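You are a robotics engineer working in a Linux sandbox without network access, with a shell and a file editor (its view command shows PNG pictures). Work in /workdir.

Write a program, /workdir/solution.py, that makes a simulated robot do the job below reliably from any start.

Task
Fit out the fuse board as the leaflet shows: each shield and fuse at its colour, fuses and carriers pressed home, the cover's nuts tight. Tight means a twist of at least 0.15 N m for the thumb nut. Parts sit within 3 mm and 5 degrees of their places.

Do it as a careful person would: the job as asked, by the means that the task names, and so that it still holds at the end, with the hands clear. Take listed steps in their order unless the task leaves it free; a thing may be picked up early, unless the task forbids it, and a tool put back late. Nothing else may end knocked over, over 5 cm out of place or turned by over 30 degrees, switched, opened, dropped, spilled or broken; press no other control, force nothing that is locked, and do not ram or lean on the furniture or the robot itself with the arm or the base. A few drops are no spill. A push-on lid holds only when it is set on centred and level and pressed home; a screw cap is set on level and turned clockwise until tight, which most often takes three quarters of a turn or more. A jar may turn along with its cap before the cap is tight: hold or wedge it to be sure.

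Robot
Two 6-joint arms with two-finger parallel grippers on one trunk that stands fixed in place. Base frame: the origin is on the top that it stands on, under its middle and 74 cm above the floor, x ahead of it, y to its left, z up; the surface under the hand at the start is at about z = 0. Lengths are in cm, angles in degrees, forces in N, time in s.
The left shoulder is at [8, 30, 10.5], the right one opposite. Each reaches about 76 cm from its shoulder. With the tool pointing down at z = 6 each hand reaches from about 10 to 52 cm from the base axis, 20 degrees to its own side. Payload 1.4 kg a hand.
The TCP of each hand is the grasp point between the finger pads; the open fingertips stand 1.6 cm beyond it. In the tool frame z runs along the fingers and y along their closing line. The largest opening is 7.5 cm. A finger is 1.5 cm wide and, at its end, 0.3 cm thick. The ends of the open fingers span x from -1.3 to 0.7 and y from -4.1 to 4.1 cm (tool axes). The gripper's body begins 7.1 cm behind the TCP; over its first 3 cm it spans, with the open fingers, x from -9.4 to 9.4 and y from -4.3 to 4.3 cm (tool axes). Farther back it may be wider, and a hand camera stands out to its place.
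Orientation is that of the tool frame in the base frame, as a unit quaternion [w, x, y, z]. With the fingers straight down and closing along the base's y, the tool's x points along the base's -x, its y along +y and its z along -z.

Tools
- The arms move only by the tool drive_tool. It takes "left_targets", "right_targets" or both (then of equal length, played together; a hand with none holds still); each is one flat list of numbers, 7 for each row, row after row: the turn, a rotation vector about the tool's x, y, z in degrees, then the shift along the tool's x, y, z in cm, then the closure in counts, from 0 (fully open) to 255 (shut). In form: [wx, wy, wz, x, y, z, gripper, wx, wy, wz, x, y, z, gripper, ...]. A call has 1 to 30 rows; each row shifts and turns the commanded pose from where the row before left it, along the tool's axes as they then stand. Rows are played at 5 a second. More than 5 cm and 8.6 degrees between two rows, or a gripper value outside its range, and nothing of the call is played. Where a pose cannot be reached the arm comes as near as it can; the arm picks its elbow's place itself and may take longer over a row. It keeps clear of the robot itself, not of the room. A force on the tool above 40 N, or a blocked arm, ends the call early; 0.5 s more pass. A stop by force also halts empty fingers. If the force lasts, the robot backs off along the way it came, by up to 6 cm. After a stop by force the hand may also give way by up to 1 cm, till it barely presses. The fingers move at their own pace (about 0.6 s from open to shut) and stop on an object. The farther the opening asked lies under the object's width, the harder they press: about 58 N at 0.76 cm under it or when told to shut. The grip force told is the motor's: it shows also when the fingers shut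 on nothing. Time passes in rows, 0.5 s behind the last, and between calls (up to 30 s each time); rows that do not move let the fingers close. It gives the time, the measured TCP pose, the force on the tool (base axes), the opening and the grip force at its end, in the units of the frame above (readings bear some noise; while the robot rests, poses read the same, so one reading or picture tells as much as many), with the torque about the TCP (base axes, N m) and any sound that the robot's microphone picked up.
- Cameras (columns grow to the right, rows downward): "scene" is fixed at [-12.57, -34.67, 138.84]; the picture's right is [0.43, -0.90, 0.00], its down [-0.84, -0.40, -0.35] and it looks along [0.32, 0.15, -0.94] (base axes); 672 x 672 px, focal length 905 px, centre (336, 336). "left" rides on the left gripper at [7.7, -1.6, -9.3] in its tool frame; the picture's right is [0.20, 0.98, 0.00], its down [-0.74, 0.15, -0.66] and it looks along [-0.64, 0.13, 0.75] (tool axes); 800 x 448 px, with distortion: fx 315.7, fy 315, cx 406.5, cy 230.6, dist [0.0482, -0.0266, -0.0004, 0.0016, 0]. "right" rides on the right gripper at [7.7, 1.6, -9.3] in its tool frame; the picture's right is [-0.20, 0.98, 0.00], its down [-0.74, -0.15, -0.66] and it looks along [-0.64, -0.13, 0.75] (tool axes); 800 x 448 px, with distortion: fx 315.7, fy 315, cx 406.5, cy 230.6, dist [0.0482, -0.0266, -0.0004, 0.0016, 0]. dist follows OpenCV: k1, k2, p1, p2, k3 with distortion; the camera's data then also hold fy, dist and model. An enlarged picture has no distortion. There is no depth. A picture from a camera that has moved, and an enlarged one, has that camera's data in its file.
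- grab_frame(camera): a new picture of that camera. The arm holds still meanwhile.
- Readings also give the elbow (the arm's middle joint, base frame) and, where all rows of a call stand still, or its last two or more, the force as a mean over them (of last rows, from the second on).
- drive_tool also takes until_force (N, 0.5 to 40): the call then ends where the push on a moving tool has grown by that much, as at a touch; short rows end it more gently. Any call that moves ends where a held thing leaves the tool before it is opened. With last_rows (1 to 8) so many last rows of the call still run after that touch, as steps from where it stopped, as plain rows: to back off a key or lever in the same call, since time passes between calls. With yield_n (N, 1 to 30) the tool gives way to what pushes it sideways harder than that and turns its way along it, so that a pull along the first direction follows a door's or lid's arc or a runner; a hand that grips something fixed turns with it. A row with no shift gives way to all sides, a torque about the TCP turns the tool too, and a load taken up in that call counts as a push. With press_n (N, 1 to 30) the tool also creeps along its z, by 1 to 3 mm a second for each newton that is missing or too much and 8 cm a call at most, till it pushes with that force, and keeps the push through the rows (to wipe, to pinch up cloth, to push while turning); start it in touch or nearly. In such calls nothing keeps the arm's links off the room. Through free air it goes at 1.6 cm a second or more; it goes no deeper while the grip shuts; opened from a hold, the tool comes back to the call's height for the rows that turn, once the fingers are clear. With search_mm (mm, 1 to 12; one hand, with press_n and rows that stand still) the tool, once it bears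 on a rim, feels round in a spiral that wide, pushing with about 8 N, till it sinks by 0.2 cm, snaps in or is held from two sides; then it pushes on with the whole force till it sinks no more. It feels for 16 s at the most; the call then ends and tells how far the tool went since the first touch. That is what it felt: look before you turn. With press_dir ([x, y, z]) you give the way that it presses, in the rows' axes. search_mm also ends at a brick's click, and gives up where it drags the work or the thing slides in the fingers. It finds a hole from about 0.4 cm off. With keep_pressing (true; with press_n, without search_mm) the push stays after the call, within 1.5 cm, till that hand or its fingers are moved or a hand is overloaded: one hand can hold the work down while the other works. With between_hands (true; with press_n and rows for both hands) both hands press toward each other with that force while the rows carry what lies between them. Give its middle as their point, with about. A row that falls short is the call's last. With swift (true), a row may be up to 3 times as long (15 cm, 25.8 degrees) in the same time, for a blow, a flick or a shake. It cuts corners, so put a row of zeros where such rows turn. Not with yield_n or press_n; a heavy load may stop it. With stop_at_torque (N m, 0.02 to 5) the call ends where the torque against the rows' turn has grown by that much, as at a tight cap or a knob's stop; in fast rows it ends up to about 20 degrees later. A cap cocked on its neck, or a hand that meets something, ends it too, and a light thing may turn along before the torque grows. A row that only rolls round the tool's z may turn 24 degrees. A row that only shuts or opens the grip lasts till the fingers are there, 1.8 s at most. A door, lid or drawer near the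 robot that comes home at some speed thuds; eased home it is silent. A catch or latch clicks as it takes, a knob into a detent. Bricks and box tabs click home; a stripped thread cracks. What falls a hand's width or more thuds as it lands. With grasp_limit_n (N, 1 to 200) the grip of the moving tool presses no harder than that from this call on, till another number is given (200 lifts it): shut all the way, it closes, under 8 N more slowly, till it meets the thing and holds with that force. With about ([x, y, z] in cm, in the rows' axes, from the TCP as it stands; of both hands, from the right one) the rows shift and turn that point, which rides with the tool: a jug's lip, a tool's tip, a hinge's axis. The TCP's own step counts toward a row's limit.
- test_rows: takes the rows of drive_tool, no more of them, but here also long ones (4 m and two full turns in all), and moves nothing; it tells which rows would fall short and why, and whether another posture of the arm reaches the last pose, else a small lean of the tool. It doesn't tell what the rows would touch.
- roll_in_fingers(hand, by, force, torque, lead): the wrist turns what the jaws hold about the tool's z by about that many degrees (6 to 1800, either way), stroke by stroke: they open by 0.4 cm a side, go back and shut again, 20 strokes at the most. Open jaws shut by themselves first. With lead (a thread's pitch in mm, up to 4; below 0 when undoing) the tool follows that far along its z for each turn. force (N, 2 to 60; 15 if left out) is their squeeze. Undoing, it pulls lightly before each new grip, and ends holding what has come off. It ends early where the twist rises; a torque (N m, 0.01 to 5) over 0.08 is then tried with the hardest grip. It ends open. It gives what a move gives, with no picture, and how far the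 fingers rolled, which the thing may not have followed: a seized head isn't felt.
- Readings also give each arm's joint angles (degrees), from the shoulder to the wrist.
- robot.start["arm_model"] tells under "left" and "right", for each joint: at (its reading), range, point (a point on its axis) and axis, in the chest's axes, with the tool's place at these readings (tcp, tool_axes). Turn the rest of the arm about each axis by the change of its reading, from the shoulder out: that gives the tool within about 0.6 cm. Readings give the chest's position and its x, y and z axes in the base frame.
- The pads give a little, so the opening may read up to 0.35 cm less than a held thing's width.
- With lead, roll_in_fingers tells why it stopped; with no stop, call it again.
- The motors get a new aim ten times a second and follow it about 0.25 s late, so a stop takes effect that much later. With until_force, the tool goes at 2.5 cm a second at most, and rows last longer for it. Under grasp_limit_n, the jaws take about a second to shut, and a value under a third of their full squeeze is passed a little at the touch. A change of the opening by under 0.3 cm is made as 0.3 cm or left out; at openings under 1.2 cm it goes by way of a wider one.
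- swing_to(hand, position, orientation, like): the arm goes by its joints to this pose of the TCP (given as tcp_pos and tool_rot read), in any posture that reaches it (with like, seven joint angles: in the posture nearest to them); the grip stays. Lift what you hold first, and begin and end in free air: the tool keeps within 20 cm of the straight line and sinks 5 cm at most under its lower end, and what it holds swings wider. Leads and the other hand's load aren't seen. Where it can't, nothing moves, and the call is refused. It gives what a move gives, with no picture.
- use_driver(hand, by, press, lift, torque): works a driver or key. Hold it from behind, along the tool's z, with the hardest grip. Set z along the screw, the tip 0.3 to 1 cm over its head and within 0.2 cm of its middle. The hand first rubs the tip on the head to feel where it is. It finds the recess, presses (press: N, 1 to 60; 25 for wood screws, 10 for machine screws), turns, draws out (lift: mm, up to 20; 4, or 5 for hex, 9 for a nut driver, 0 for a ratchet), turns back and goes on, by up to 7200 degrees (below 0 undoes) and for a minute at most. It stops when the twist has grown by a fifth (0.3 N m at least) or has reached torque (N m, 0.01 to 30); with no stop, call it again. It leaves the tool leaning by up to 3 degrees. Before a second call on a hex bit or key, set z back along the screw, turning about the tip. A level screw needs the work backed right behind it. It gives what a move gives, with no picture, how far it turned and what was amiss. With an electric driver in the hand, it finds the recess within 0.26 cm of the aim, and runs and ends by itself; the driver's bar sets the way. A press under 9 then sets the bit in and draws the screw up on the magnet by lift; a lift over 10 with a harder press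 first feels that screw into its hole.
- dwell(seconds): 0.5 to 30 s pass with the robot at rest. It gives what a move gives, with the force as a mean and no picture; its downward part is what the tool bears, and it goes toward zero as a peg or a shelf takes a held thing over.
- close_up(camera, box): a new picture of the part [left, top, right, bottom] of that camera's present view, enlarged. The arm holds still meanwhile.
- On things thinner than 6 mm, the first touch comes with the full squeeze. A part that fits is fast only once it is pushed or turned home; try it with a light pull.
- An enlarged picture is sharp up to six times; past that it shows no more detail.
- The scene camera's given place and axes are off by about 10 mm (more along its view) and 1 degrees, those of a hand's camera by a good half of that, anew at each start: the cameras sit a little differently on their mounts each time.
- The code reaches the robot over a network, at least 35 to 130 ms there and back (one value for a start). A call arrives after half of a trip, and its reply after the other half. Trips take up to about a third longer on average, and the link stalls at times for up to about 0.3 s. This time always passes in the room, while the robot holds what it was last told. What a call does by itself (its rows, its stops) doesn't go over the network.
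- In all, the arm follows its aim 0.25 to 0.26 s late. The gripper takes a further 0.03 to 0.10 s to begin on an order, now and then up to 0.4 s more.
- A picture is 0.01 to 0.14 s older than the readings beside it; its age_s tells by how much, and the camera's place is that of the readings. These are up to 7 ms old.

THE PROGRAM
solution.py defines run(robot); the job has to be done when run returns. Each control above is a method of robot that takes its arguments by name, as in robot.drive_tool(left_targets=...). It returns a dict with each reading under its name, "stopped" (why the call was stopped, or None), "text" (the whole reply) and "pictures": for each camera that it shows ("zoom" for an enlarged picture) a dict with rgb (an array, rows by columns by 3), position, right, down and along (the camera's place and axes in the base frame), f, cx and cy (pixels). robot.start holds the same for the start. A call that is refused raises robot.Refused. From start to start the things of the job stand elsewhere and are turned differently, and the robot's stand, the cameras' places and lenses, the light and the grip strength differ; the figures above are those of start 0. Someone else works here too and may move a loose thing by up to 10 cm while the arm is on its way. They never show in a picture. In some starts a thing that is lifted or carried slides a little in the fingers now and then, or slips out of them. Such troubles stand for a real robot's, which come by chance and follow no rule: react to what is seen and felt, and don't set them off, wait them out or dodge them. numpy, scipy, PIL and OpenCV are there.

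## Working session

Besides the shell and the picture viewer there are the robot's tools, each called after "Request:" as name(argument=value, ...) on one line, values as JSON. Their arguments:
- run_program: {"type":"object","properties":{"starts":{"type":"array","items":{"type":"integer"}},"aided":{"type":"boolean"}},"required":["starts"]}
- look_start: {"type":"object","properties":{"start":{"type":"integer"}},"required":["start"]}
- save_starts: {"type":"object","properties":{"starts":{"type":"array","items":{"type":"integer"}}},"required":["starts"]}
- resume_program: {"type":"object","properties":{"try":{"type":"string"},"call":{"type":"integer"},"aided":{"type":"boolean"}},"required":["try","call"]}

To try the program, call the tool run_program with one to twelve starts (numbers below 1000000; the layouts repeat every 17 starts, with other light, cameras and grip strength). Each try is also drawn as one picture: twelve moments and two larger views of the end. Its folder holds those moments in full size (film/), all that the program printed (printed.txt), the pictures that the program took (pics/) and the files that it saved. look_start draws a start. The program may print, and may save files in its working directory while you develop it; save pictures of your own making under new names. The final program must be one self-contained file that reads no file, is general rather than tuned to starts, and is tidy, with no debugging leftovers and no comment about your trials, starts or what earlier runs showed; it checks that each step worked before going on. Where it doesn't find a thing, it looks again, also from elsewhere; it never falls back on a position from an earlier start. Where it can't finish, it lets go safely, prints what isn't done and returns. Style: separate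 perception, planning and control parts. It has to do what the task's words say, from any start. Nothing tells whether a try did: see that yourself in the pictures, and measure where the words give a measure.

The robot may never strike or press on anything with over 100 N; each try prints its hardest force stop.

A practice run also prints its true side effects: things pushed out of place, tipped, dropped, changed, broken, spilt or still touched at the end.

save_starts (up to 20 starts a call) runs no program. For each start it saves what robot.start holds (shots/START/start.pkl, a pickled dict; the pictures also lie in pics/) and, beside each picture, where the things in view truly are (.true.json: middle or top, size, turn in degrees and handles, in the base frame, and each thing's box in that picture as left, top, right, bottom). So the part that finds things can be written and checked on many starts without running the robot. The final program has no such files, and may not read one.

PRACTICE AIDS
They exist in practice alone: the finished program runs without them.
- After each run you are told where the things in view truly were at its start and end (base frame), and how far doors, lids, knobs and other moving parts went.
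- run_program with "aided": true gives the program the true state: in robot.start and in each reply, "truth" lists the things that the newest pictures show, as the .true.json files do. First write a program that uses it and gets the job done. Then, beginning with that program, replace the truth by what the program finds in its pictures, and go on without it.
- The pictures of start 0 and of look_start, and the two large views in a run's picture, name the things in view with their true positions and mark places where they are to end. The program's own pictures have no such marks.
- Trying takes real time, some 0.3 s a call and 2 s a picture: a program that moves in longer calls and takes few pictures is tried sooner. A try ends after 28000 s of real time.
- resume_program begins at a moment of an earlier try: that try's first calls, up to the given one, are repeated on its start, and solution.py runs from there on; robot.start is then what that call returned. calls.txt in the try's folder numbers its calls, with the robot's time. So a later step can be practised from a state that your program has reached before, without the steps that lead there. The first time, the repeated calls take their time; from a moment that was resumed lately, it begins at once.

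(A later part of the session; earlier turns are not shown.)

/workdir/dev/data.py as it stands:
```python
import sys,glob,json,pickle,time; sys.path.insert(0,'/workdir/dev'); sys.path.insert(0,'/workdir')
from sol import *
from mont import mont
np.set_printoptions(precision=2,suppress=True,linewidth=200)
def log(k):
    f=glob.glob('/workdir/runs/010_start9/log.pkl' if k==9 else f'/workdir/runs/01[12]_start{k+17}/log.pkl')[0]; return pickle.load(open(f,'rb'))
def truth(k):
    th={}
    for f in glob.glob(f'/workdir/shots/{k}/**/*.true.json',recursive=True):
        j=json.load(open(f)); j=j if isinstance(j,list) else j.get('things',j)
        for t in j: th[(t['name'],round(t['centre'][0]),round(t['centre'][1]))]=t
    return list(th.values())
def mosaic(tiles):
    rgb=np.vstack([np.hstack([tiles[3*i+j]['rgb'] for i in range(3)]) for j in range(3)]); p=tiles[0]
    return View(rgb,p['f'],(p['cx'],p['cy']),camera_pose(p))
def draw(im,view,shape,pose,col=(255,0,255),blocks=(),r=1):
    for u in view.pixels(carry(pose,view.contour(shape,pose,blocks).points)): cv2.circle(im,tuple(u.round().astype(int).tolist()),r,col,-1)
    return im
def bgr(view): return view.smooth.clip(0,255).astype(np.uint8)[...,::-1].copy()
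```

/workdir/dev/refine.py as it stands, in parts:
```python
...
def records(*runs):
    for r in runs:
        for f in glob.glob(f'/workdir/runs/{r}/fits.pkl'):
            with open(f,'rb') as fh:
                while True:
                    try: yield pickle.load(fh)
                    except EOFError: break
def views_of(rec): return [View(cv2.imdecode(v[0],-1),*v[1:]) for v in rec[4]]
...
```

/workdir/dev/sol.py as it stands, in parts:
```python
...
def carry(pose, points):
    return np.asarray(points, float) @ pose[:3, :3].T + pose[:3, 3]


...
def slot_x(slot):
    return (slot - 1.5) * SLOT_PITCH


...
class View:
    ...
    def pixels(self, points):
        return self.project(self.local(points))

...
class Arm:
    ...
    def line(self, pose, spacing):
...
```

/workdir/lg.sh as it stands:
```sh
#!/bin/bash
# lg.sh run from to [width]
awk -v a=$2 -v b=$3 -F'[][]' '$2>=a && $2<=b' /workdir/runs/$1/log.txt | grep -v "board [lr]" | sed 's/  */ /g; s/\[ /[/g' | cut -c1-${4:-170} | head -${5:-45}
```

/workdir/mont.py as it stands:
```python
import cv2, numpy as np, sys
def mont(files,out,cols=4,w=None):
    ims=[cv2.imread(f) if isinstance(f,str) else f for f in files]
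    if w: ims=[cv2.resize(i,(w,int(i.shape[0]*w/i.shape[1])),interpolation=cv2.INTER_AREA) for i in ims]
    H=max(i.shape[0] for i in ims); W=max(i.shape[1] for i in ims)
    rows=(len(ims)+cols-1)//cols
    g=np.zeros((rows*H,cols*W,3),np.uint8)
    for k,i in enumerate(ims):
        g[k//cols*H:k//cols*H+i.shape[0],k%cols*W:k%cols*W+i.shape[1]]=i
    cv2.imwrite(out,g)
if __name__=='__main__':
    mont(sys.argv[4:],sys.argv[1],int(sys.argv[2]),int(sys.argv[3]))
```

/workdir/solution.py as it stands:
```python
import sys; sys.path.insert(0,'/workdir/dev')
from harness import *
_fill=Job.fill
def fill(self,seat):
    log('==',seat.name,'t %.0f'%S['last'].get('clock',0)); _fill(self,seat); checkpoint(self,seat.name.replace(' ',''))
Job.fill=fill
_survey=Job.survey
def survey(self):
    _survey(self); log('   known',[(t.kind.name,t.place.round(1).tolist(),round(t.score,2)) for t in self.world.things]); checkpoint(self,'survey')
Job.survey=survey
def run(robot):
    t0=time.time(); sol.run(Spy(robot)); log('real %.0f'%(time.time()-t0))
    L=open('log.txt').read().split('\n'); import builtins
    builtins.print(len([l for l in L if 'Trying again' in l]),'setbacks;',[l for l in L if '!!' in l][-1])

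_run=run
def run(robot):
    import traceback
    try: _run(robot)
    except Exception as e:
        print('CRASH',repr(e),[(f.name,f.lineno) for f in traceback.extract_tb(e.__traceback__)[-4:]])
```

```bash
cd /workdir && ./lg.sh 046_start83 934 1010 140 28 | grep -v "thing\|observe"; ./lg.sh 046_start83 1380 1461 140 40 | grep -v "thing\|observe"; echo; ./lg.sh 046_start69 267 350 140 30 | grep -v "thing\|observe"; ./lg.sh 046_start69 478 536 140 30 | grep -v "thing\|observe"; python3 mont.py v/b.png 2 800 $(ls runs/046_start83/dbg/09[6-9][0-9]_*held* | sed -n 2p) $(ls runs/046_start83/dbg/09[6-9][0-9]_*board* | sed -n 3p) $(ls runs/046_start69/dbg/029[0-9]_*held* | tail -1) $(ls runs/046_start69/dbg/029[0-9]_*board* | tail -2 | head -1)
```

```text
[934] seated l 0.67 [32.12 28.27 6.68] slope 2.2 yaw 90.1 
[934] >> seated carrier [-0. -0.01 0.02 0.73 -1.6 0.07] [([32.5, 28.3, 6.8], 89.0, 0, [5.2, 8.4])]
[934] checkpoint redcarrier
[934] == green carrier t 0
[946] choose carrier [13.78 24.89 1.59] left cost 1.7 open 6.6 skew -10 lean 25 relay
[952] choose carrier [13.42 24.95 1.55] left cost 1.9 open 7.1 skew -20 lean 15 relay
[963] shut z 3.47 F [-0.68 0.5 -0.22] w 5.2
[965] held l 0.33 [13.28 24.99 3.62] slope 34.3 yaw 15.4 grip [0.34 -0.05 1.88 -0.05 14.96 -0.11] w 5.20
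[971] held l 0.46 [31.99 25.58 10.51] slope 25.1 yaw 91.1 grip [0.34 -0.05 1.88 -0.05 14.96 -0.11] w 5.20
[977] held l 0.57 [32. 26.13 10.18] slope 23.3 yaw 89.8 grip [0.34 -0.05 1.88 -0.05 14.96 -0.11] w 5.20
[984] lower 3.04 z 11.50 F [-0.4 -0.8 5.5] w 5.17
[989] held l 0.57 [31.83 26.14 10.2 ] slope 23.4 yaw 89.3 grip [0.34 -0.05 1.88 -0.05 14.96 -0.11] w 5.17
[995] held l 0.52 [31.94 25.85 10.76] slope 43.8 yaw 89.7 grip [0.34 -0.05 1.88 -0.05 14.96 -0.11] w 5.17
[1001] held l 0.53 [31.92 25.37 10.71] slope 27.4 yaw 89.1 grip [0.34 -0.05 1.88 -0.05 14.96 -0.11] w 5.17
[1008] lower 3.10 z 11.60 F [1.1 1. 4.2] w 5.17
[1391] shut z 3.44 F [0.39 -0.6 0.61] w 4.6
[1393] held l 0.95 [21.44 5.54 3.7 ] slope 0.5 yaw 19.4 grip [-0.11 0.01 1.72 -0.46 -0.34 -0.06] w 4.60
[1400] held l 0.88 [32.26 25.02 10.52] slope 0.5 yaw -90.0 grip [-0.1 0.01 1.72 -0.58 -0.32 -0.09] w 4.60
[1406] held l 0.87 [32.18 24.86 10.1 ] slope 0.6 yaw -90.2 grip [-0.1 0.02 1.72 -0.55 -0.25 -0.07] w 4.60
[1413] lower 2.18 z 10.50 F [0.3 -0.5 5.8] w 4.6
[1418] held l 0.73 [32.12 25.01 9.72] slope 0.3 yaw -90.4 grip [-0.1 0.02 1.71 -0.55 -0.37 -0.15] w 4.60
[1424] held l 0.83 [32.09 24.98 10.04] slope 0.5 yaw -89.9 grip [-0.1 0.02 1.72 -0.53 -0.21 -0.08] w 4.60
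[1432] lower 2.16 z 10.49 F [0.6 -0.4 4.8] w 4.6
[1443] lower 0.73 z 9.06 F [-0.4 -0.9 4.3] w 4.6
[1444] press z 8.03 F [-0.04 -0.74 22.74] w 4.6
[1445] press z 7.83 F [-1.05 -0.28 25.43] w 4.6
[1446] press z 8.42 F [-1.44 -0.06 4.02] w 4.6
[1454] press z 9.66 F [0.72 0.3 22.73] w 0.0
[1455] press z 9.49 F [0.78 0.34 25.36] w 0.0
[1456] press z 9.90 F [-0.62 -0.43 4.21] w 0.0
[1461] seated l 0.71 [32.14 24.94 6.76] slope 1.1 yaw -90.6 
[1461] >> seated carrier [-0. 0.01 0.01 -0.32 -0.67 -0.51] [([32.5, 24.9, 6.8], -90.0, 0, [5.2, 8.4])]
[1461] checkpoint greencarrier
[1461] == cover t 0
[1461] choose cover [46.78 1.89 2.6 ] left cost 3.6 open 6.5 skew 0 lean 30 direct

[267] seated r 0.78 [31.91 -21.96 4.53] slope 1.3 yaw 89.7 
[267] >> seated red shield [-0. 0.08 -0.1 -0.47 0.74 0.64] [([32.5, -21.7, 4.7], 90.0, 0, [4.2, 5.2])]
[267] checkpoint redshield
[267] == green shield t 0
[267] choose green shield [32.65 6.77 0.5 ] right cost 1.4 open 6.3 skew 0 lean 10 direct
[280] shut z 1.86 F [-0.31 -1.14 0.3 ] w 5.2
[282] held r 0.94 [32.47 6.38 2.24] slope 1.0 yaw 100.4 grip [-0.24 0.01 1.36 0.14 -9.01 -0.4 ] w 5.20
[289] held r 0.97 [31.69 -25.4 9.09] slope 0.5 yaw -90.6 grip [-0.23 0.02 1.34 0.35 -9.19 -0.12] w 5.20
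[295] held r 0.97 [32.04 -25.65 8.45] slope 0.3 yaw -91.5 grip [-0.23 0.02 1.34 0.33 -9.2 -0.13] w 5.20
[305] lower 2.93 z 8.83 F [0.6 0. 8.1] w 5.2
[310] held r 0.96 [31.59 -25.44 8.33] slope 0.7 yaw -90.9 grip [-0.23 0.02 1.34 0.33 -9.17 -0.14] w 5.20
[316] held r 0.97 [31.93 -25.48 8.49] slope 0.5 yaw -90.9 grip [-0.23 0.02 1.34 0.34 -9.18 -0.09] w 5.20
[324] lower 3.09 z 8.98 F [0.5 0.4 6.3] w 5.2
[331] lower 3.09 z 8.98 F [1. 0.9 6.7] w 5.2
[338] lower 3.01 z 8.90 F [0.1 0.4 6.7] w 5.2
[344] lower 2.96 z 8.85 F [-0.4 0.8 5.4] w 5.2
[349] held r 0.97 [31.63 -25.48 8.32] slope 0.1 yaw -91.2 grip [-0.23 0.02 1.34 0.31 -9.17 -0.11] w 5.20
[478] !! Trying again: the green shield won't go on
[479] held r 0.97 [31.68 -25.13 8.46] slope 0.6 yaw -91.0 grip [-0.22 0.01 1.34 0.28 -9.15 -0.02] w 5.20
[486] held r 0.95 [31.97 -25.42 9.04] slope 0.1 yaw 89.3 grip [-0.22 0.01 1.33 0.39 -9.17 -0.06] w 5.20
[492] held r 0.96 [31.94 -25.59 8.52] slope 0.5 yaw 89.5 grip [-0.2 0. 1.31 0.45 -9.28 0.02] w 5.20
[502] lower 2.98 z 8.90 F [0. -0.8 7.6] w 5.2
[507] held r 0.96 [32.03 -25.64 8.64] slope 0.4 yaw 89.0 grip [-0.21 0.01 1.32 0.47 -9.29 0.04] w 5.20
[517] lower 3.09 z 9.01 F [1. -0.1 7.6] w 5.2
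[531] lower 0.10 z 6.02 F [-0.5 0.5 2.5] w 5.2
[536] seated r 0.85 [31.88 -25.62 4.79] slope 0.5 yaw 89.5 
[536] >> seated green shield [0. 0.11 0.07 0.36 0.08 0.19] [([32.4, -25.0, 4.7], -90.0, 0, [4.2, 5.2])]
[536] checkpoint greenshield
[536] == white fuse t 0
[536] choose white fuse [40.64 2.61 0.32] right cost 0.3 open 3.9 skew 0 lean 10 direct
```

View /workdir/v/b.png

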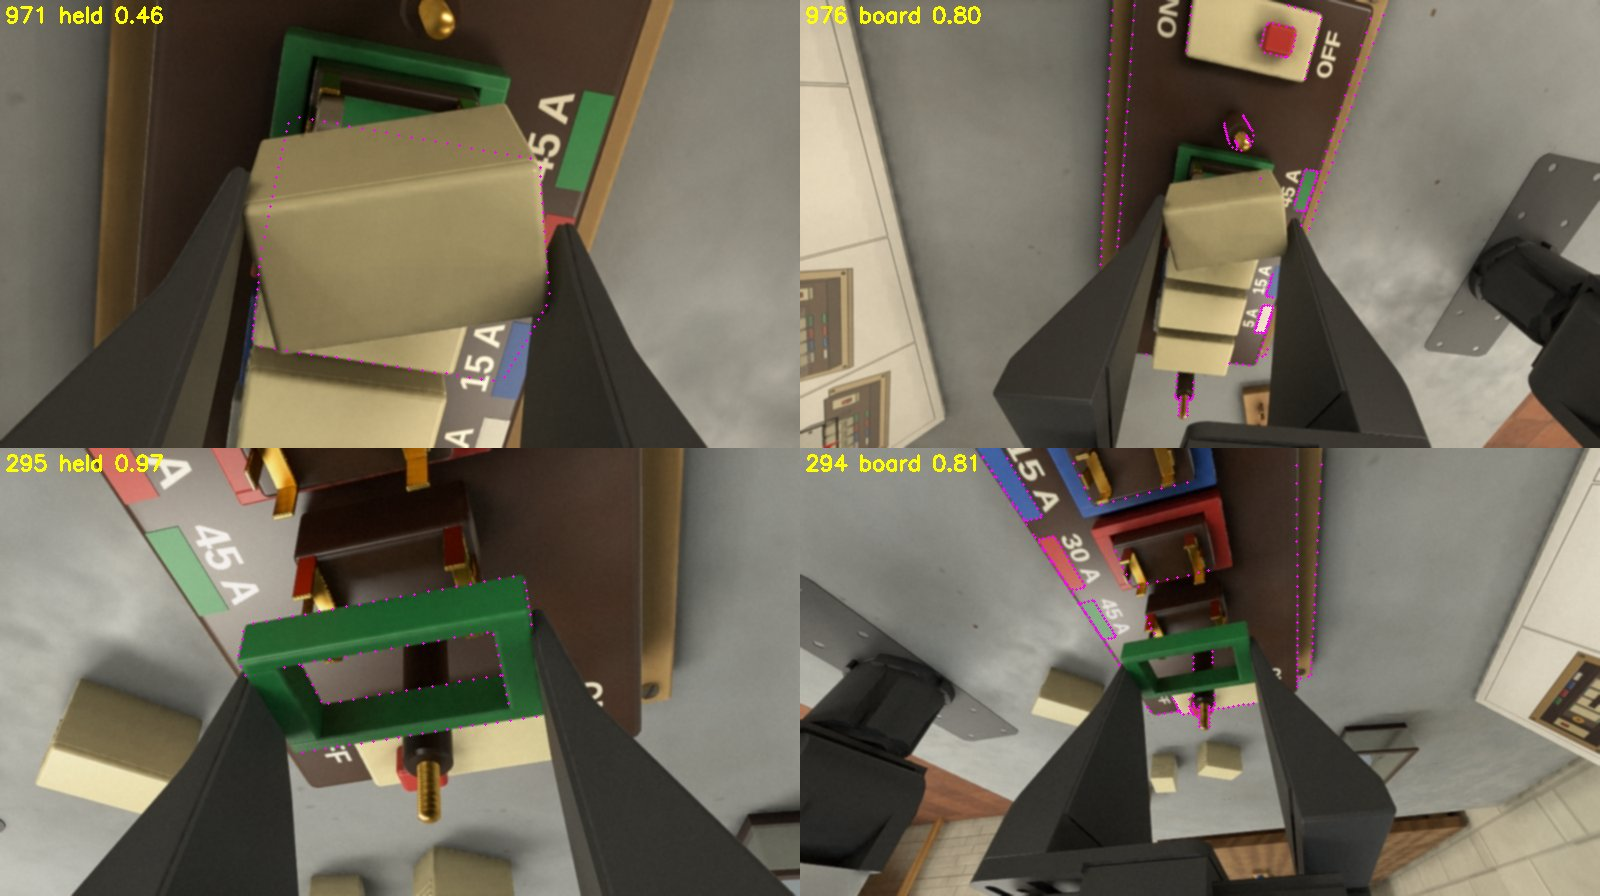

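```bash
cd /workdir && awk -F'[][]' '$2>=282 && $2<=536' runs/046_start69/log.txt | sed 's/  */ /g; s/\[ /[/g' | grep "board\|lower\|held" | sed 's/slope.*yaw/yaw/; s/grip.*//; s/ B .*//' | cut -c1-100; echo; awk -F'[][]' '$2>=225 && $2<=324' runs/046_start76/log.txt | sed 's/  */ /g; s/\[ /[/g' | grep "board\|lower\|held\|>>" | sed 's/slope.*yaw/yaw/; s/grip.*//; s/ B .*//' | cut -c1-100
```

```text
[282] held r 0.94 [32.47 6.38 2.24] yaw 100.4 
[288] board r 0.87 [32.03 -20.51 -0.2 ] yaw -91.1 off [0.04 0.06 -0.14 -0.12 -0.6 0.03]
[289] held r 0.97 [31.69 -25.4 9.09] yaw -90.6 
[294] board r 0.81 [31.96 -20.39 -0.11] yaw -90.9 off [-0.02 0.03 -0.08 -0.12 -0.52 0.15]
[295] held r 0.97 [32.04 -25.65 8.45] yaw -91.5 
[305] lower 2.93 z 8.83 F [0.6 0. 8.1] w 5.2
[309] board r 0.87 [31.99 -20.43 -0.1 ] yaw -90.9 off [0.01 0.03 -0.08 -0.02 -0.46 0.12]
[310] held r 0.96 [31.59 -25.44 8.33] yaw -90.9 
[315] board r 0.86 [31.95 -20.38 -0.1 ] yaw -90.9 off [-0.03 0.01 -0.08 -0.13 -0.32 0.04]
[316] held r 0.97 [31.93 -25.48 8.49] yaw -90.9 
[324] lower 3.09 z 8.98 F [0.5 0.4 6.3] w 5.2
[331] lower 3.09 z 8.98 F [1. 0.9 6.7] w 5.2
[338] lower 3.01 z 8.90 F [0.1 0.4 6.7] w 5.2
[344] lower 2.96 z 8.85 F [-0.4 0.8 5.4] w 5.2
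[348] board r 0.86 [31.99 -20.41 -0.06] yaw -90.8 off [0. 0.02 -0.05 -0.02 -0.35 0.15]
[349] held r 0.97 [31.63 -25.48 8.32] yaw -91.2 
[354] board r 0.87 [31.96 -20.39 -0.05] yaw -90.9 off [-0.02 0. -0.04 -0.15 -0.28 0.06]
[355] held r 0.97 [31.88 -25.52 8.53] yaw -90.9 
[365] lower 3.04 z 8.97 F [0.7 0.3 5.4] w 5.2
[372] lower 3.06 z 9.00 F [-0.2 0.3 7.6] w 5.2
[379] lower 3.08 z 9.01 F [1.4 -0.2 6.4] w 5.2
[386] lower 3.07 z 9.00 F [0.7 1.7 5.6] w 5.2
[390] board r 0.84 [32.01 -20.36 -0.03] yaw -90.9 off [-0.03 0.03 -0.02 -0.1 -0.26 0.02]
[391] held r 0.97 [32.02 -25.34 8.46] yaw -90.8 
[401] lower 3.04 z 8.99 F [0.5 0.4 5.1] w 5.2
[408] lower 3.05 z 9.00 F [2. -0.2 7.9] w 5.2
[413] lower 2.94 z 8.89 F [0.5 -1.1 5. ] w 5.2
[420] lower 2.93 z 8.88 F [-0.8 0.2 5.1] w 5.2
[424] board r 0.87 [32.01 -20.36 -0. ] yaw -90.9 off [-0.03 0.02 -0.01 0.04 -0.25 0.08]
[425] held r 0.97 [31.64 -25.47 8.58] yaw -91.1 
[430] board r 0.87 [31.97 -20.38 -0.05] yaw -90.9 off [-0.01 0. -0.03 -0.12 -0.19 0.02]
[431] held r 0.97 [31.95 -25.41 8.56] yaw -90.7 
[441] lower 3.08 z 9.00 F [0.7 -1.7 7.2] w 5.2
[448] lower 3.07 z 8.99 F [0.1 0.5 6. ] w 5.2
[455] lower 3.09 z 9.01 F [1.8 0.8 7.2] w 5.2
[462] lower 3.09 z 9.02 F [1.2 0.2 6.7] w 5.2
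[469] lower 3.07 z 9.00 F [1.1 0.4 7.7] w 5.2
[476] lower 3.07 z 8.99 F [0.1 1.2 6.3] w 5.2
[479] held r 0.97 [31.68 -25.13 8.46] yaw -91.0 
[485] board r 0.84 [31.83 -20.43 0.06] yaw -90.8 off [0.03 -0.07 0.07 -0.2 0.33 0.14]
[486] held r 0.95 [31.97 -25.42 9.04] yaw 89.3 
[491] board r 0.87 [32.02 -20.51 0.05] yaw -91.0 off [0.06 0.01 0.05 -0.24 0.43 -0.06]
[492] held r 0.96 [31.94 -25.59 8.52] yaw 89.5 
[502] lower 2.98 z 8.90 F [0. -0.8 7.6] w 5.2
[506] board r 0.88 [32. -20.5 0.04] yaw -90.9 off [0.04 -0.01 0.04 -0.25 0.45 0.01]
[507] held r 0.96 [32.03 -25.64 8.64] yaw 89.0 
[517] lower 3.09 z 9.01 F [1. -0.1 7.6] w 5.2
[531] lower 0.10 z 6.02 F [-0.5 0.5 2.5] w 5.2
[535] board r 0.87 [32.03 -20.48 0.08] yaw -90.7 off [0.03 -0. 0.06 -0.09 0.4 0.11]

[228] held l 0.97 [43.92 24.51 2.6 ] yaw 4.7 
[233] board l 0.93 [32.63 -0.26 0.14] yaw -89.6 off [0. 0. 0.09 -0.04 0.01 0.08]
[234] held l 0.93 [32.73 -5.43 8.97] yaw -89.9 
[239] board l 0.87 [32.61 -0.28 0.07] yaw -89.6 off [0. -0.01 0.05 -0.1 0.02 0.03]
[240] held l 0.95 [32.68 -5.38 8.48] yaw -89.6 
[248] lower 3.71 z 9.76 F [2.1 -2.5 -0.1] w 5.18
[252] board l 0.91 [32.6 -0.28 0.05] yaw -89.6 off [-0. -0.02 0.04 -0.06 0.07 0.07]
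[253] held l 0.96 [32.61 -5.47 8.55] yaw -89.9 
[263] lower 3.05 z 9.09 F [1.9 -1.3 2.5] w 5.18
[270] lower 3.07 z 9.12 F [1.7 -1.3 5.8] w 5.18
[278] lower 2.99 z 9.03 F [0.2 -0.1 5.1] w 5.18
[285] lower 2.94 z 8.98 F [1.8 -3.5 3.5] w 5.18
[289] board l 0.95 [32.64 -0.29 0.05] yaw -89.7 off [-0. -0. 0.04 -0.08 -0. 0.02]
[290] held l 0.94 [32.46 -5.24 7.99] yaw -89.7 
[295] board l 0.90 [32.62 -0.3 0.02] yaw -89.7 off [-0. -0.01 0.02 -0.07 0.06 0.04]
[296] held l 0.97 [32.77 -5.45 8.5 ] yaw -89.6 
[306] lower 3.09 z 9.11 F [1.2 -3. 3.8] w 5.18
[319] lower 0.13 z 6.15 F [0.9 -1. 3. ] w 5.18
[323] board l 0.91 [32.67 -0.36 -0.02] yaw -89.8 off [0.03 0.02 -0.02 -0.17 -0.15 -0.06]
[324] >> seated green shield [-0. -0.05 -0.04 1.75 -1.1 -0.12] [([32.5, -5.0, 4.7], 90.0, 0, [4.2, 5
```

```bash
cd /workdir && cat > dev/t_clip.py <<'E'
from refine import *
ims=[]
recs=[r for r in records('046_start69','046_start76') if r[0]=='board' and len(r[4])>1 and r[1]<270]
print([(r[1],r[2]) for r in recs])
for rec in [r for r in recs if r[1] in (266,215,265,214,260,261,262,263,264)][:2]:
    v=views_of(rec)[1]; B=rec[5].pose; x0=slot_x(3)
    u=v.pixels(carry(B,np.array([x0,0,6.8]))); s=190; K=4
    im=cv2.resize(cv2.getRectSubPix(bgr(v),(2*s,int(1.2*s)),tuple(map(float,u))),None,fx=2.1,fy=2.1,interpolation=cv2.INTER_CUBIC)
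    P=lambda p: tuple(((v.pixels(carry(B,np.array(p)))-u+[s,.6*s])*2.1).round().astype(int).tolist())
    for z,c in ((7.25,(255,0,255)),):
        q=[(x0-1.07,-1.97,z),(x0+1.07,-1.97,z),(x0+1.07,1.97,z),(x0-1.07,1.97,z)]
        for a,b in zip(q,q[1:]+q[:1]): cv2.line(im,P(a),P(b),c,1,cv2.LINE_AA)
    ims.append(im)
cv2.imwrite('/workdir/v/a.png',np.hstack(ims))
E
cd dev; python3 t_clip.py
```

```text
[(73, 'left'), (79, 'left'), (85, 'left'), (91, 'left'), (113, 'left'), (140, 'right'), (146, 'right'), (169, 'right'), (238, 'right'), (244, 'right'), (266, 'right'), (74, 'left'), (80, 'left'), (103, 'left'), (125, 'left'), (130, 'left'), (152, 'left'), (186, 'left'), (192, 'left'), (215, 'left'), (233, 'left'), (239, 'left'), (252, 'left')]
```

View /workdir/v/a.png

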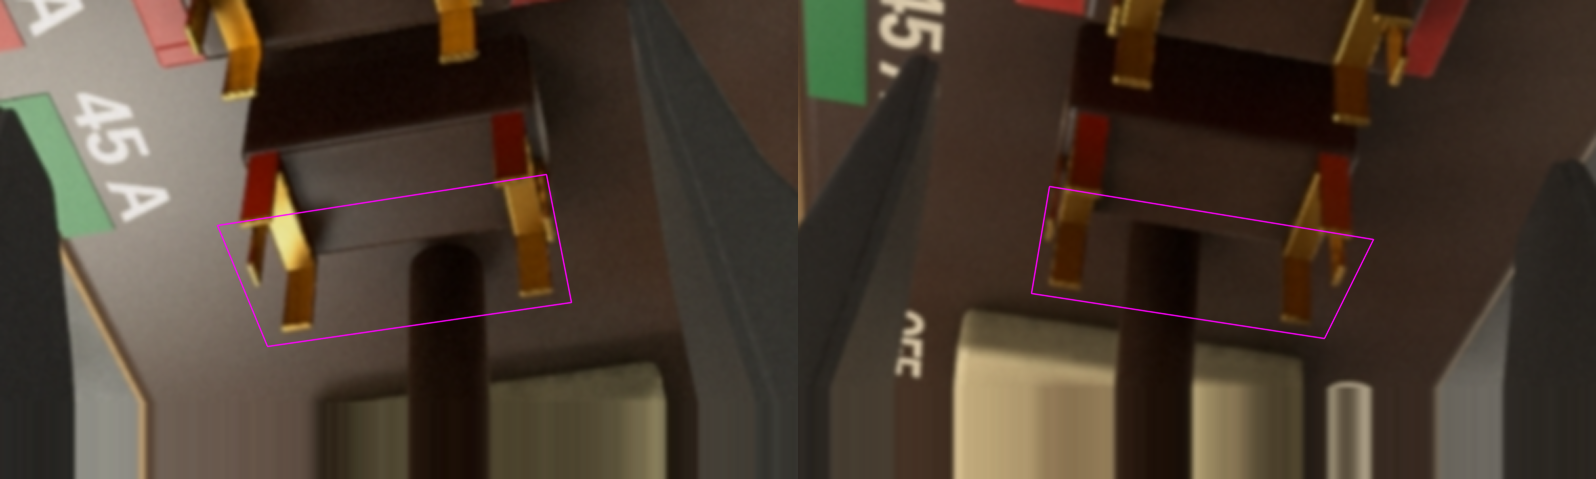

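```bash
cd /workdir && cat > dev/e_21.py <<'E'
import numpy as np
from scipy.spatial.transform import Rotation
def run(robot):
    s=robot.start; side=min(('left','right'),key=lambda h:s[h+'_tcp_pos'][2])
    R=Rotation.from_quat(np.roll(s[side+'_tool_rot'],-1)).as_matrix()
    print(side,s[side+'_tcp_pos'],s[side+'_ft_force'],s['clock'])
    r=robot.drive_tool(**{side+'_targets':[0,0,0,0,0,0,255]*10},press_n=6,search_mm=4,press_dir=(-R[2]).tolist())
    print(r['stopped'],r[side+'_tcp_pos'],r[side+'_ft_force'],r['clock']); print([l for l in r['text'].split('\n') if not l.startswith(('left','right','chest'))])
E
cp dev/e_21.py solution.py
```

```text
(no output)
```

Request:
resume_program(try="046_start69", call=305)

```text
start 69: the program ran to its end; ended at 387 s after 1 calls; force stops 0; side effects: fuse shield is still touched; picture: runs/047_start69/film.png
truly, at the start (base frame, cm): white fuse shield middle [42.6, 10.2, 0.5], turned -86.0 degrees; blue fuse shield middle [34.9, -2.0, 0.5], turned 43.0 degrees; red fuse shield middle [50.5, 12.5, 0.5], turned -61.0 degrees; green fuse shield middle [33.3, 6.9, 0.5], turned -78.0 degrees; fuse cover middle [46.2, -58.4, 2.6], turned 81.0 degrees; white cartridge fuse middle [41.5, 3.0, 0.3], turned -107.0 degrees; blue cartridge fuse middle [13.8, -1.8, 0.5], turned 152.0 degrees; red cartridge fuse middle [34.3, 15.0, 0.6], turned -24.0 degrees; green cartridge fuse middle [17.9, 7.2, 0.8], turned 84.0 degrees; fuse carrier middle [19.4, -34.0, 1.6], turned -138.0 degrees; fuse carrier middle [22.1, -51.1, 1.6], turned 168.0 degrees; fuse carrier middle [29.5, -49.5, 1.6], turned -128.0 degrees; fuse carrier middle [14.8, -59.7, 1.6], turned -39.0 degrees; thumb nut middle [42.1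, 26.5, 0.7], turned 63.0 degrees; thumb nut middle [10.6, 14.1, 0.7], turned 119.0 degrees; fuse board leaflet middle [62.6, -23.6, 13.3], turned -80.0 degrees
truly, at the end (base frame, cm): white fuse shield middle [32.5, -14.8, 4.7], turned -90.0 degrees; blue fuse shield middle [32.4, -18.3, 4.7], turned 90.0 degrees; red fuse shield middle [32.5, -21.7, 4.7], turned 90.0 degrees; green fuse shield middle [32.5, -25.1, 4.8], turned 89.0 degrees; fuse cover middle [46.2, -58.4, 2.6], turned 81.0 degrees; white cartridge fuse middle [41.5, 3.0, 0.3], turned -107.0 degrees; blue cartridge fuse middle [13.8, -1.8, 0.5], turned 152.0 degrees; red cartridge fuse middle [34.3, 15.0, 0.6], turned -24.0 degrees; green cartridge fuse middle [17.9, 7.2, 0.8], turned 84.0 degrees; fuse carrier middle [19.4, -34.0, 1.6], turned -138.0 degrees; fuse carrier middle [22.1, -51.1, 1.6], turned 168.0 degrees; fuse carrier middle [29.5, -49.5, 1.6], turned -128.0 degrees; fuse carrier middle [14.8, -59.7, 1.6], turned -39.0 degrees; thumb nut middle [42.1, 26.5, 0.7], turned 63.0 degrees; thumb nut middle [10.6, 14.1, 0.7], turned 119.0 degrees; fuse board leaflet middle [62.6, -23.6, 13.3], turned -80.0 degrees
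right [32.74, -24.88, 8.93] [1.1, -0.5, 7.4] 368.4
None [32.76, -24.82, 6.09] [-1.4, -1.2, 7.0] 387.0
['clock: 387.0', 'the right tool went since the first touch: [-0.04, 0.05, 0.06]']
```

Request:
resume_program(try="046_start69", call=455)

```text
start 69: the program ran to its end; ended at 525 s after 1 calls; force stops 0; side effects: fuse shield is still touched; picture: runs/048_start69/film.png
truly, at the start (base frame, cm): white fuse shield middle [42.6, 10.2, 0.5], turned -86.0 degrees; blue fuse shield middle [34.9, -2.0, 0.5], turned 43.0 degrees; red fuse shield middle [50.5, 12.5, 0.5], turned -61.0 degrees; green fuse shield middle [33.3, 6.9, 0.5], turned -78.0 degrees; fuse cover middle [46.2, -58.4, 2.6], turned 81.0 degrees; white cartridge fuse middle [41.5, 3.0, 0.3], turned -107.0 degrees; blue cartridge fuse middle [13.8, -1.8, 0.5], turned 152.0 degrees; red cartridge fuse middle [34.3, 15.0, 0.6], turned -24.0 degrees; green cartridge fuse middle [17.9, 7.2, 0.8], turned 84.0 degrees; fuse carrier middle [19.4, -34.0, 1.6], turned -138.0 degrees; fuse carrier middle [22.1, -51.1, 1.6], turned 168.0 degrees; fuse carrier middle [29.5, -49.5, 1.6], turned -128.0 degrees; fuse carrier middle [14.8, -59.7, 1.6], turned -39.0 degrees; thumb nut middle [42.1, 26.5, 0.7], turned 63.0 degrees; thumb nut middle [10.6, 14.1, 0.7], turned 119.0 degrees; fuse board leaflet middle [62.6, -23.6, 13.3], turned -80.0 degrees
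truly, at the end (base frame, cm): white fuse shield middle [32.5, -14.8, 4.7], turned -90.0 degrees; blue fuse shield middle [32.4, -18.3, 4.7], turned 90.0 degrees; red fuse shield middle [32.5, -21.7, 4.7], turned 90.0 degrees; green fuse shield middle [32.4, -25.2, 7.8], turned 91.0 degrees; fuse cover middle [46.2, -58.4, 2.6], turned 81.0 degrees; white cartridge fuse middle [41.5, 3.0, 0.3], turned -107.0 degrees; blue cartridge fuse middle [13.8, -1.8, 0.5], turned 152.0 degrees; red cartridge fuse middle [34.3, 15.0, 0.6], turned -24.0 degrees; green cartridge fuse middle [17.9, 7.2, 0.8], turned 84.0 degrees; fuse carrier middle [19.4, -34.0, 1.6], turned -138.0 degrees; fuse carrier middle [22.1, -51.1, 1.6], turned 168.0 degrees; fuse carrier middle [29.5, -49.5, 1.6], turned -128.0 degrees; fuse carrier middle [14.8, -59.7, 1.6], turned -39.0 degrees; thumb nut middle [42.1, 26.5, 0.7], turned 63.0 degrees; thumb nut middle [10.6, 14.1, 0.7], turned 119.0 degrees; fuse board leaflet middle [62.6, -23.6, 13.3], turned -80.0 degrees
right [32.71, -25.21, 9.04] [2.1, -0.2, 7.6] 508.1
None [32.63, -25.14, 9.15] [-0.2, 0.2, 7.8] 524.9
['clock: 524.9', 'the right tool went since the first touch: [-0.06, 0.09, 0.07]']
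```

Request:
resume_program(try="046_start76", call=270)

```text
start 76: the program ran to its end; ended at 319 s after 1 calls; force stops 0; side effects: fuse shield is still touched; picture: runs/049_start76/film.png
truly, at the start (base frame, cm): white fuse shield middle [37.3, 28.9, 0.5], turned -93.0 degrees; blue fuse shield middle [34.8, 17.7, 0.5], turned -4.0 degrees; red fuse shield middle [48.9, 38.5, 0.5], turned 80.0 degrees; green fuse shield middle [44.0, 24.8, 0.5], turned -176.0 degrees; fuse cover middle [30.5, -33.4, 2.6], turned -88.0 degrees; white cartridge fuse middle [18.2, 32.3, 0.3], turned -171.0 degrees; blue cartridge fuse middle [16.4, 13.0, 1.1], turned -45.0 degrees; red cartridge fuse middle [24.0, 28.3, 1.2], turned -30.0 degrees; green cartridge fuse middle [32.3, 23.5, 0.8], turned -107.0 degrees; fuse carrier middle [18.9, -11.2, 1.6], turned -116.0 degrees; fuse carrier middle [21.2, -18.1, 1.6], turned 180.0 degrees; fuse carrier middle [22.1, -36.4, 1.6], turned -126.0 degrees; fuse carrier middle [14.5, -45.6, 1.6], turned -7.0 degrees; thumb nut middle [33.6, 51.0, 0.7], turned 85.0 degrees; fuse rest middle [21.8, 19.7, 1.2], turned -117.0 degrees; fuse board leaflet middle [57.4, -3.7, 13.3], turned -82.0 degrees
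truly, at the end (base frame, cm): white fuse shield middle [32.5, 5.1, 4.7], turned 90.0 degrees; blue fuse shield middle [32.5, 1.8, 4.7], turned -90.0 degrees; red fuse shield middle [32.4, -1.8, 4.7], turned -90.0 degrees; green fuse shield middle [32.4, -5.1, 4.7], turned 90.0 degrees; fuse cover middle [30.5, -33.4, 2.6], turned -88.0 degrees; white cartridge fuse middle [18.2, 32.3, 0.3], turned -171.0 degrees; blue cartridge fuse middle [16.4, 13.0, 1.1], turned -45.0 degrees; fuse carrier middle [18.9, -11.2, 1.6], turned -116.0 degrees; fuse carrier middle [21.2, -18.1, 1.6], turned 180.0 degrees; fuse carrier middle [22.1, -36.4, 1.6], turned -126.0 degrees; thumb nut middle [33.6, 51.0, 0.7], turned 85.0 degrees; thumb nut middle [14.0, 35.6, 0.7], turned 23.0 degrees; fuse board leaflet middle [57.4, -3.7, 13.3], turned -82.0 degrees; fuse rest middle [21.8, 19.7, 1.2], turned -117.0 degrees
left [33.01, -5.15, 9.23] [1.3, -1.7, 6.9] 308.3
stopped in row 10 (left hand): it sank and bears again, or is held from two sides; the commanded pose is now the measured one [32.96, -5.39, 6.35] [0.8, 0.4, 0.2] 318.8
['clock: 318.8', 'the left tool went since the first touch: [-0.1, -0.25, -3.0]', 'stopped in row 10 (left hand): it sank and bears again, or is held from two sides; the commanded pose is now the measured one']
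```

Request:
resume_program(try="044_start82", call=892)

```text
start 82: the program ran to its end; ended at 981 s after 1 calls; force stops 0; side effects: fuse carrier is still touched; picture: runs/050_start82/film.png
truly, at the start (base frame, cm): white fuse shield middle [46.3, 39.1, 0.5], turned -109.0 degrees; blue fuse shield middle [31.6, 36.7, 0.5], turned -91.0 degrees; red fuse shield middle [44.8, 50.9, 0.5], turned -143.0 degrees; green fuse shield middle [36.6, 48.1, 0.5], turned -74.0 degrees; fuse cover middle [40.2, -10.0, 2.6], turned 96.0 degrees; white cartridge fuse middle [34.8, 48.6, 1.3], turned 3.0 degrees; blue cartridge fuse middle [21.9, 28.2, 0.5], turned 79.0 degrees; red cartridge fuse middle [44.4, 40.0, 1.6], turned 22.0 degrees; green cartridge fuse middle [22.6, 48.3, 1.5], turned -65.0 degrees; fuse carrier middle [19.5, 9.7, 1.6], turned -38.0 degrees; fuse carrier middle [9.4, -2.7, 1.6], turned -165.0 degrees; fuse carrier middle [19.7, -11.1, 1.6], turned -78.0 degrees; fuse carrier middle [21.0, -23.3, 1.6], turned 39.0 degrees; thumb nut middle [17.1, 56.0, 0.7], turned -157.0 degrees; thumb nut middle [9.8, 48.5, 0.7], turned 105.0 degrees; fuse rest middle [26.1, 49.1, 1.2], turned -76.0 degrees
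truly, at the end (base frame, cm): white fuse shield middle [32.5, 25.1, 4.7], turned -90.0 degrees; blue fuse shield middle [32.5, 21.7, 4.7], turned -90.0 degrees; red fuse shield middle [32.5, 18.3, 4.7], turned 90.0 degrees; green fuse shield middle [32.6, 14.9, 4.7], turned 90.0 degrees; fuse cover middle [40.2, -10.0, 2.6], turned 96.0 degrees; white cartridge fuse middle [32.5, 25.1, 6.5], turned -90.0 degrees; red cartridge fuse middle [32.5, 18.3, 6.8], turned -90.0 degrees; green cartridge fuse middle [32.5, 14.9, 7.0], turned -90.0 degrees; fuse carrier middle [32.5, 18.3, 6.9], turned -90.0 degrees; fuse carrier middle [32.5, 21.7, 6.8], turned -90.0 degrees; fuse carrier middle [32.8, 14.8, 8.7], turned 89.0 degrees; thumb nut middle [17.1, 56.0, 0.7], turned -157.0 degrees; thumb nut middle [9.8, 48.5, 0.7], turned 105.0 degrees; fuse board leaflet middle [59.7, 7.6, 13.3], turned -96.0 degrees; fuse rest middle [26.1, 49.1, 1.2], turned -76.0 degrees
left [33.01, 15.57, 11.02] [-0.2, 0.5, 3.9] 963.4
None [33.2, 15.37, 10.61] [1.2, 2.5, 9.1] 980.5
['clock: 980.5', 'the left tool went since the first touch: [0.16, -0.01, -0.31]']
```

```bash
cd /workdir && wc -l src/*.py && ls dev | head -80 && cat build.py
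```

```text
    20 src/00_head.py
   161 src/10_geometry.py
    84 src/20_shape.py
   223 src/22_things.py
    83 src/24_kinematics.py
   186 src/30_vision.py
    83 src/32_calibration.py
   183 src/34_detect.py
   155 src/36_world.py
   163 src/38_scout.py
   384 src/40_planning.py
   232 src/50_control.py
   471 src/60_job.py
  2428 total
__pycache__
ba.pkl
ba.py
ba2.pkl
base.py
boardfit.py
clipfit.py
data.py
e_1.py
e_10.py
e_11.py
e_2.py
e_20.py
e_21.py
e_3.py
e_4.py
e_5.py
e_6.py
e_7.py
e_8.py
e_9.py
e_full.py
e_survey.py
ed.py
edge0.py
fingerfit.py
fingerfit2.py
harness.py
kcal.py
kcal2.py
kin0.py
kobs.pkl
partfit.py
r_cover.py
r_fuse.py
r_gamma.py
r_look.py
r_nut.py
r_parts.py
r_rest.py
r_rest2.py
refine.py
rough.py
sol.py
t_b2.py
t_b3.py
t_b4.py
t_board.py
t_clip.py
t_e.py
t_guard.py
t_h.py
t_leaf.py
t_nut.py
t_p2.py
t_parts.py
t_parts2.py
t_plan.py
t_pole.py
t_route.py
t_s.py
t_s2.py
t_world.py
ws.py
import glob,sys
parts=sorted(glob.glob('/workdir/src/*.py'))
text='\n'.join(open(p).read().rstrip('\n')+'\n' for p in parts)
open('/workdir/dev/sol.py','w').write(text)
if len(sys.argv)>1:
    if sys.argv[1]=='final': open('/workdir/solution.py','w').write(text)
    else: open('/workdir/solution.py','w').write("import sys; sys.path.insert(0,'/workdir/dev')\n"+open(f'/workdir/dev/{sys.argv[1]}.py').read()+'''
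_run=run
def run(robot):
    import traceback
    try: _run(robot)
    except Exception as e:
        print('CRASH',repr(e),[(f.name,f.lineno) for f in traceback.extract_tb(e.__traceback__)[-4:]])
''')
```

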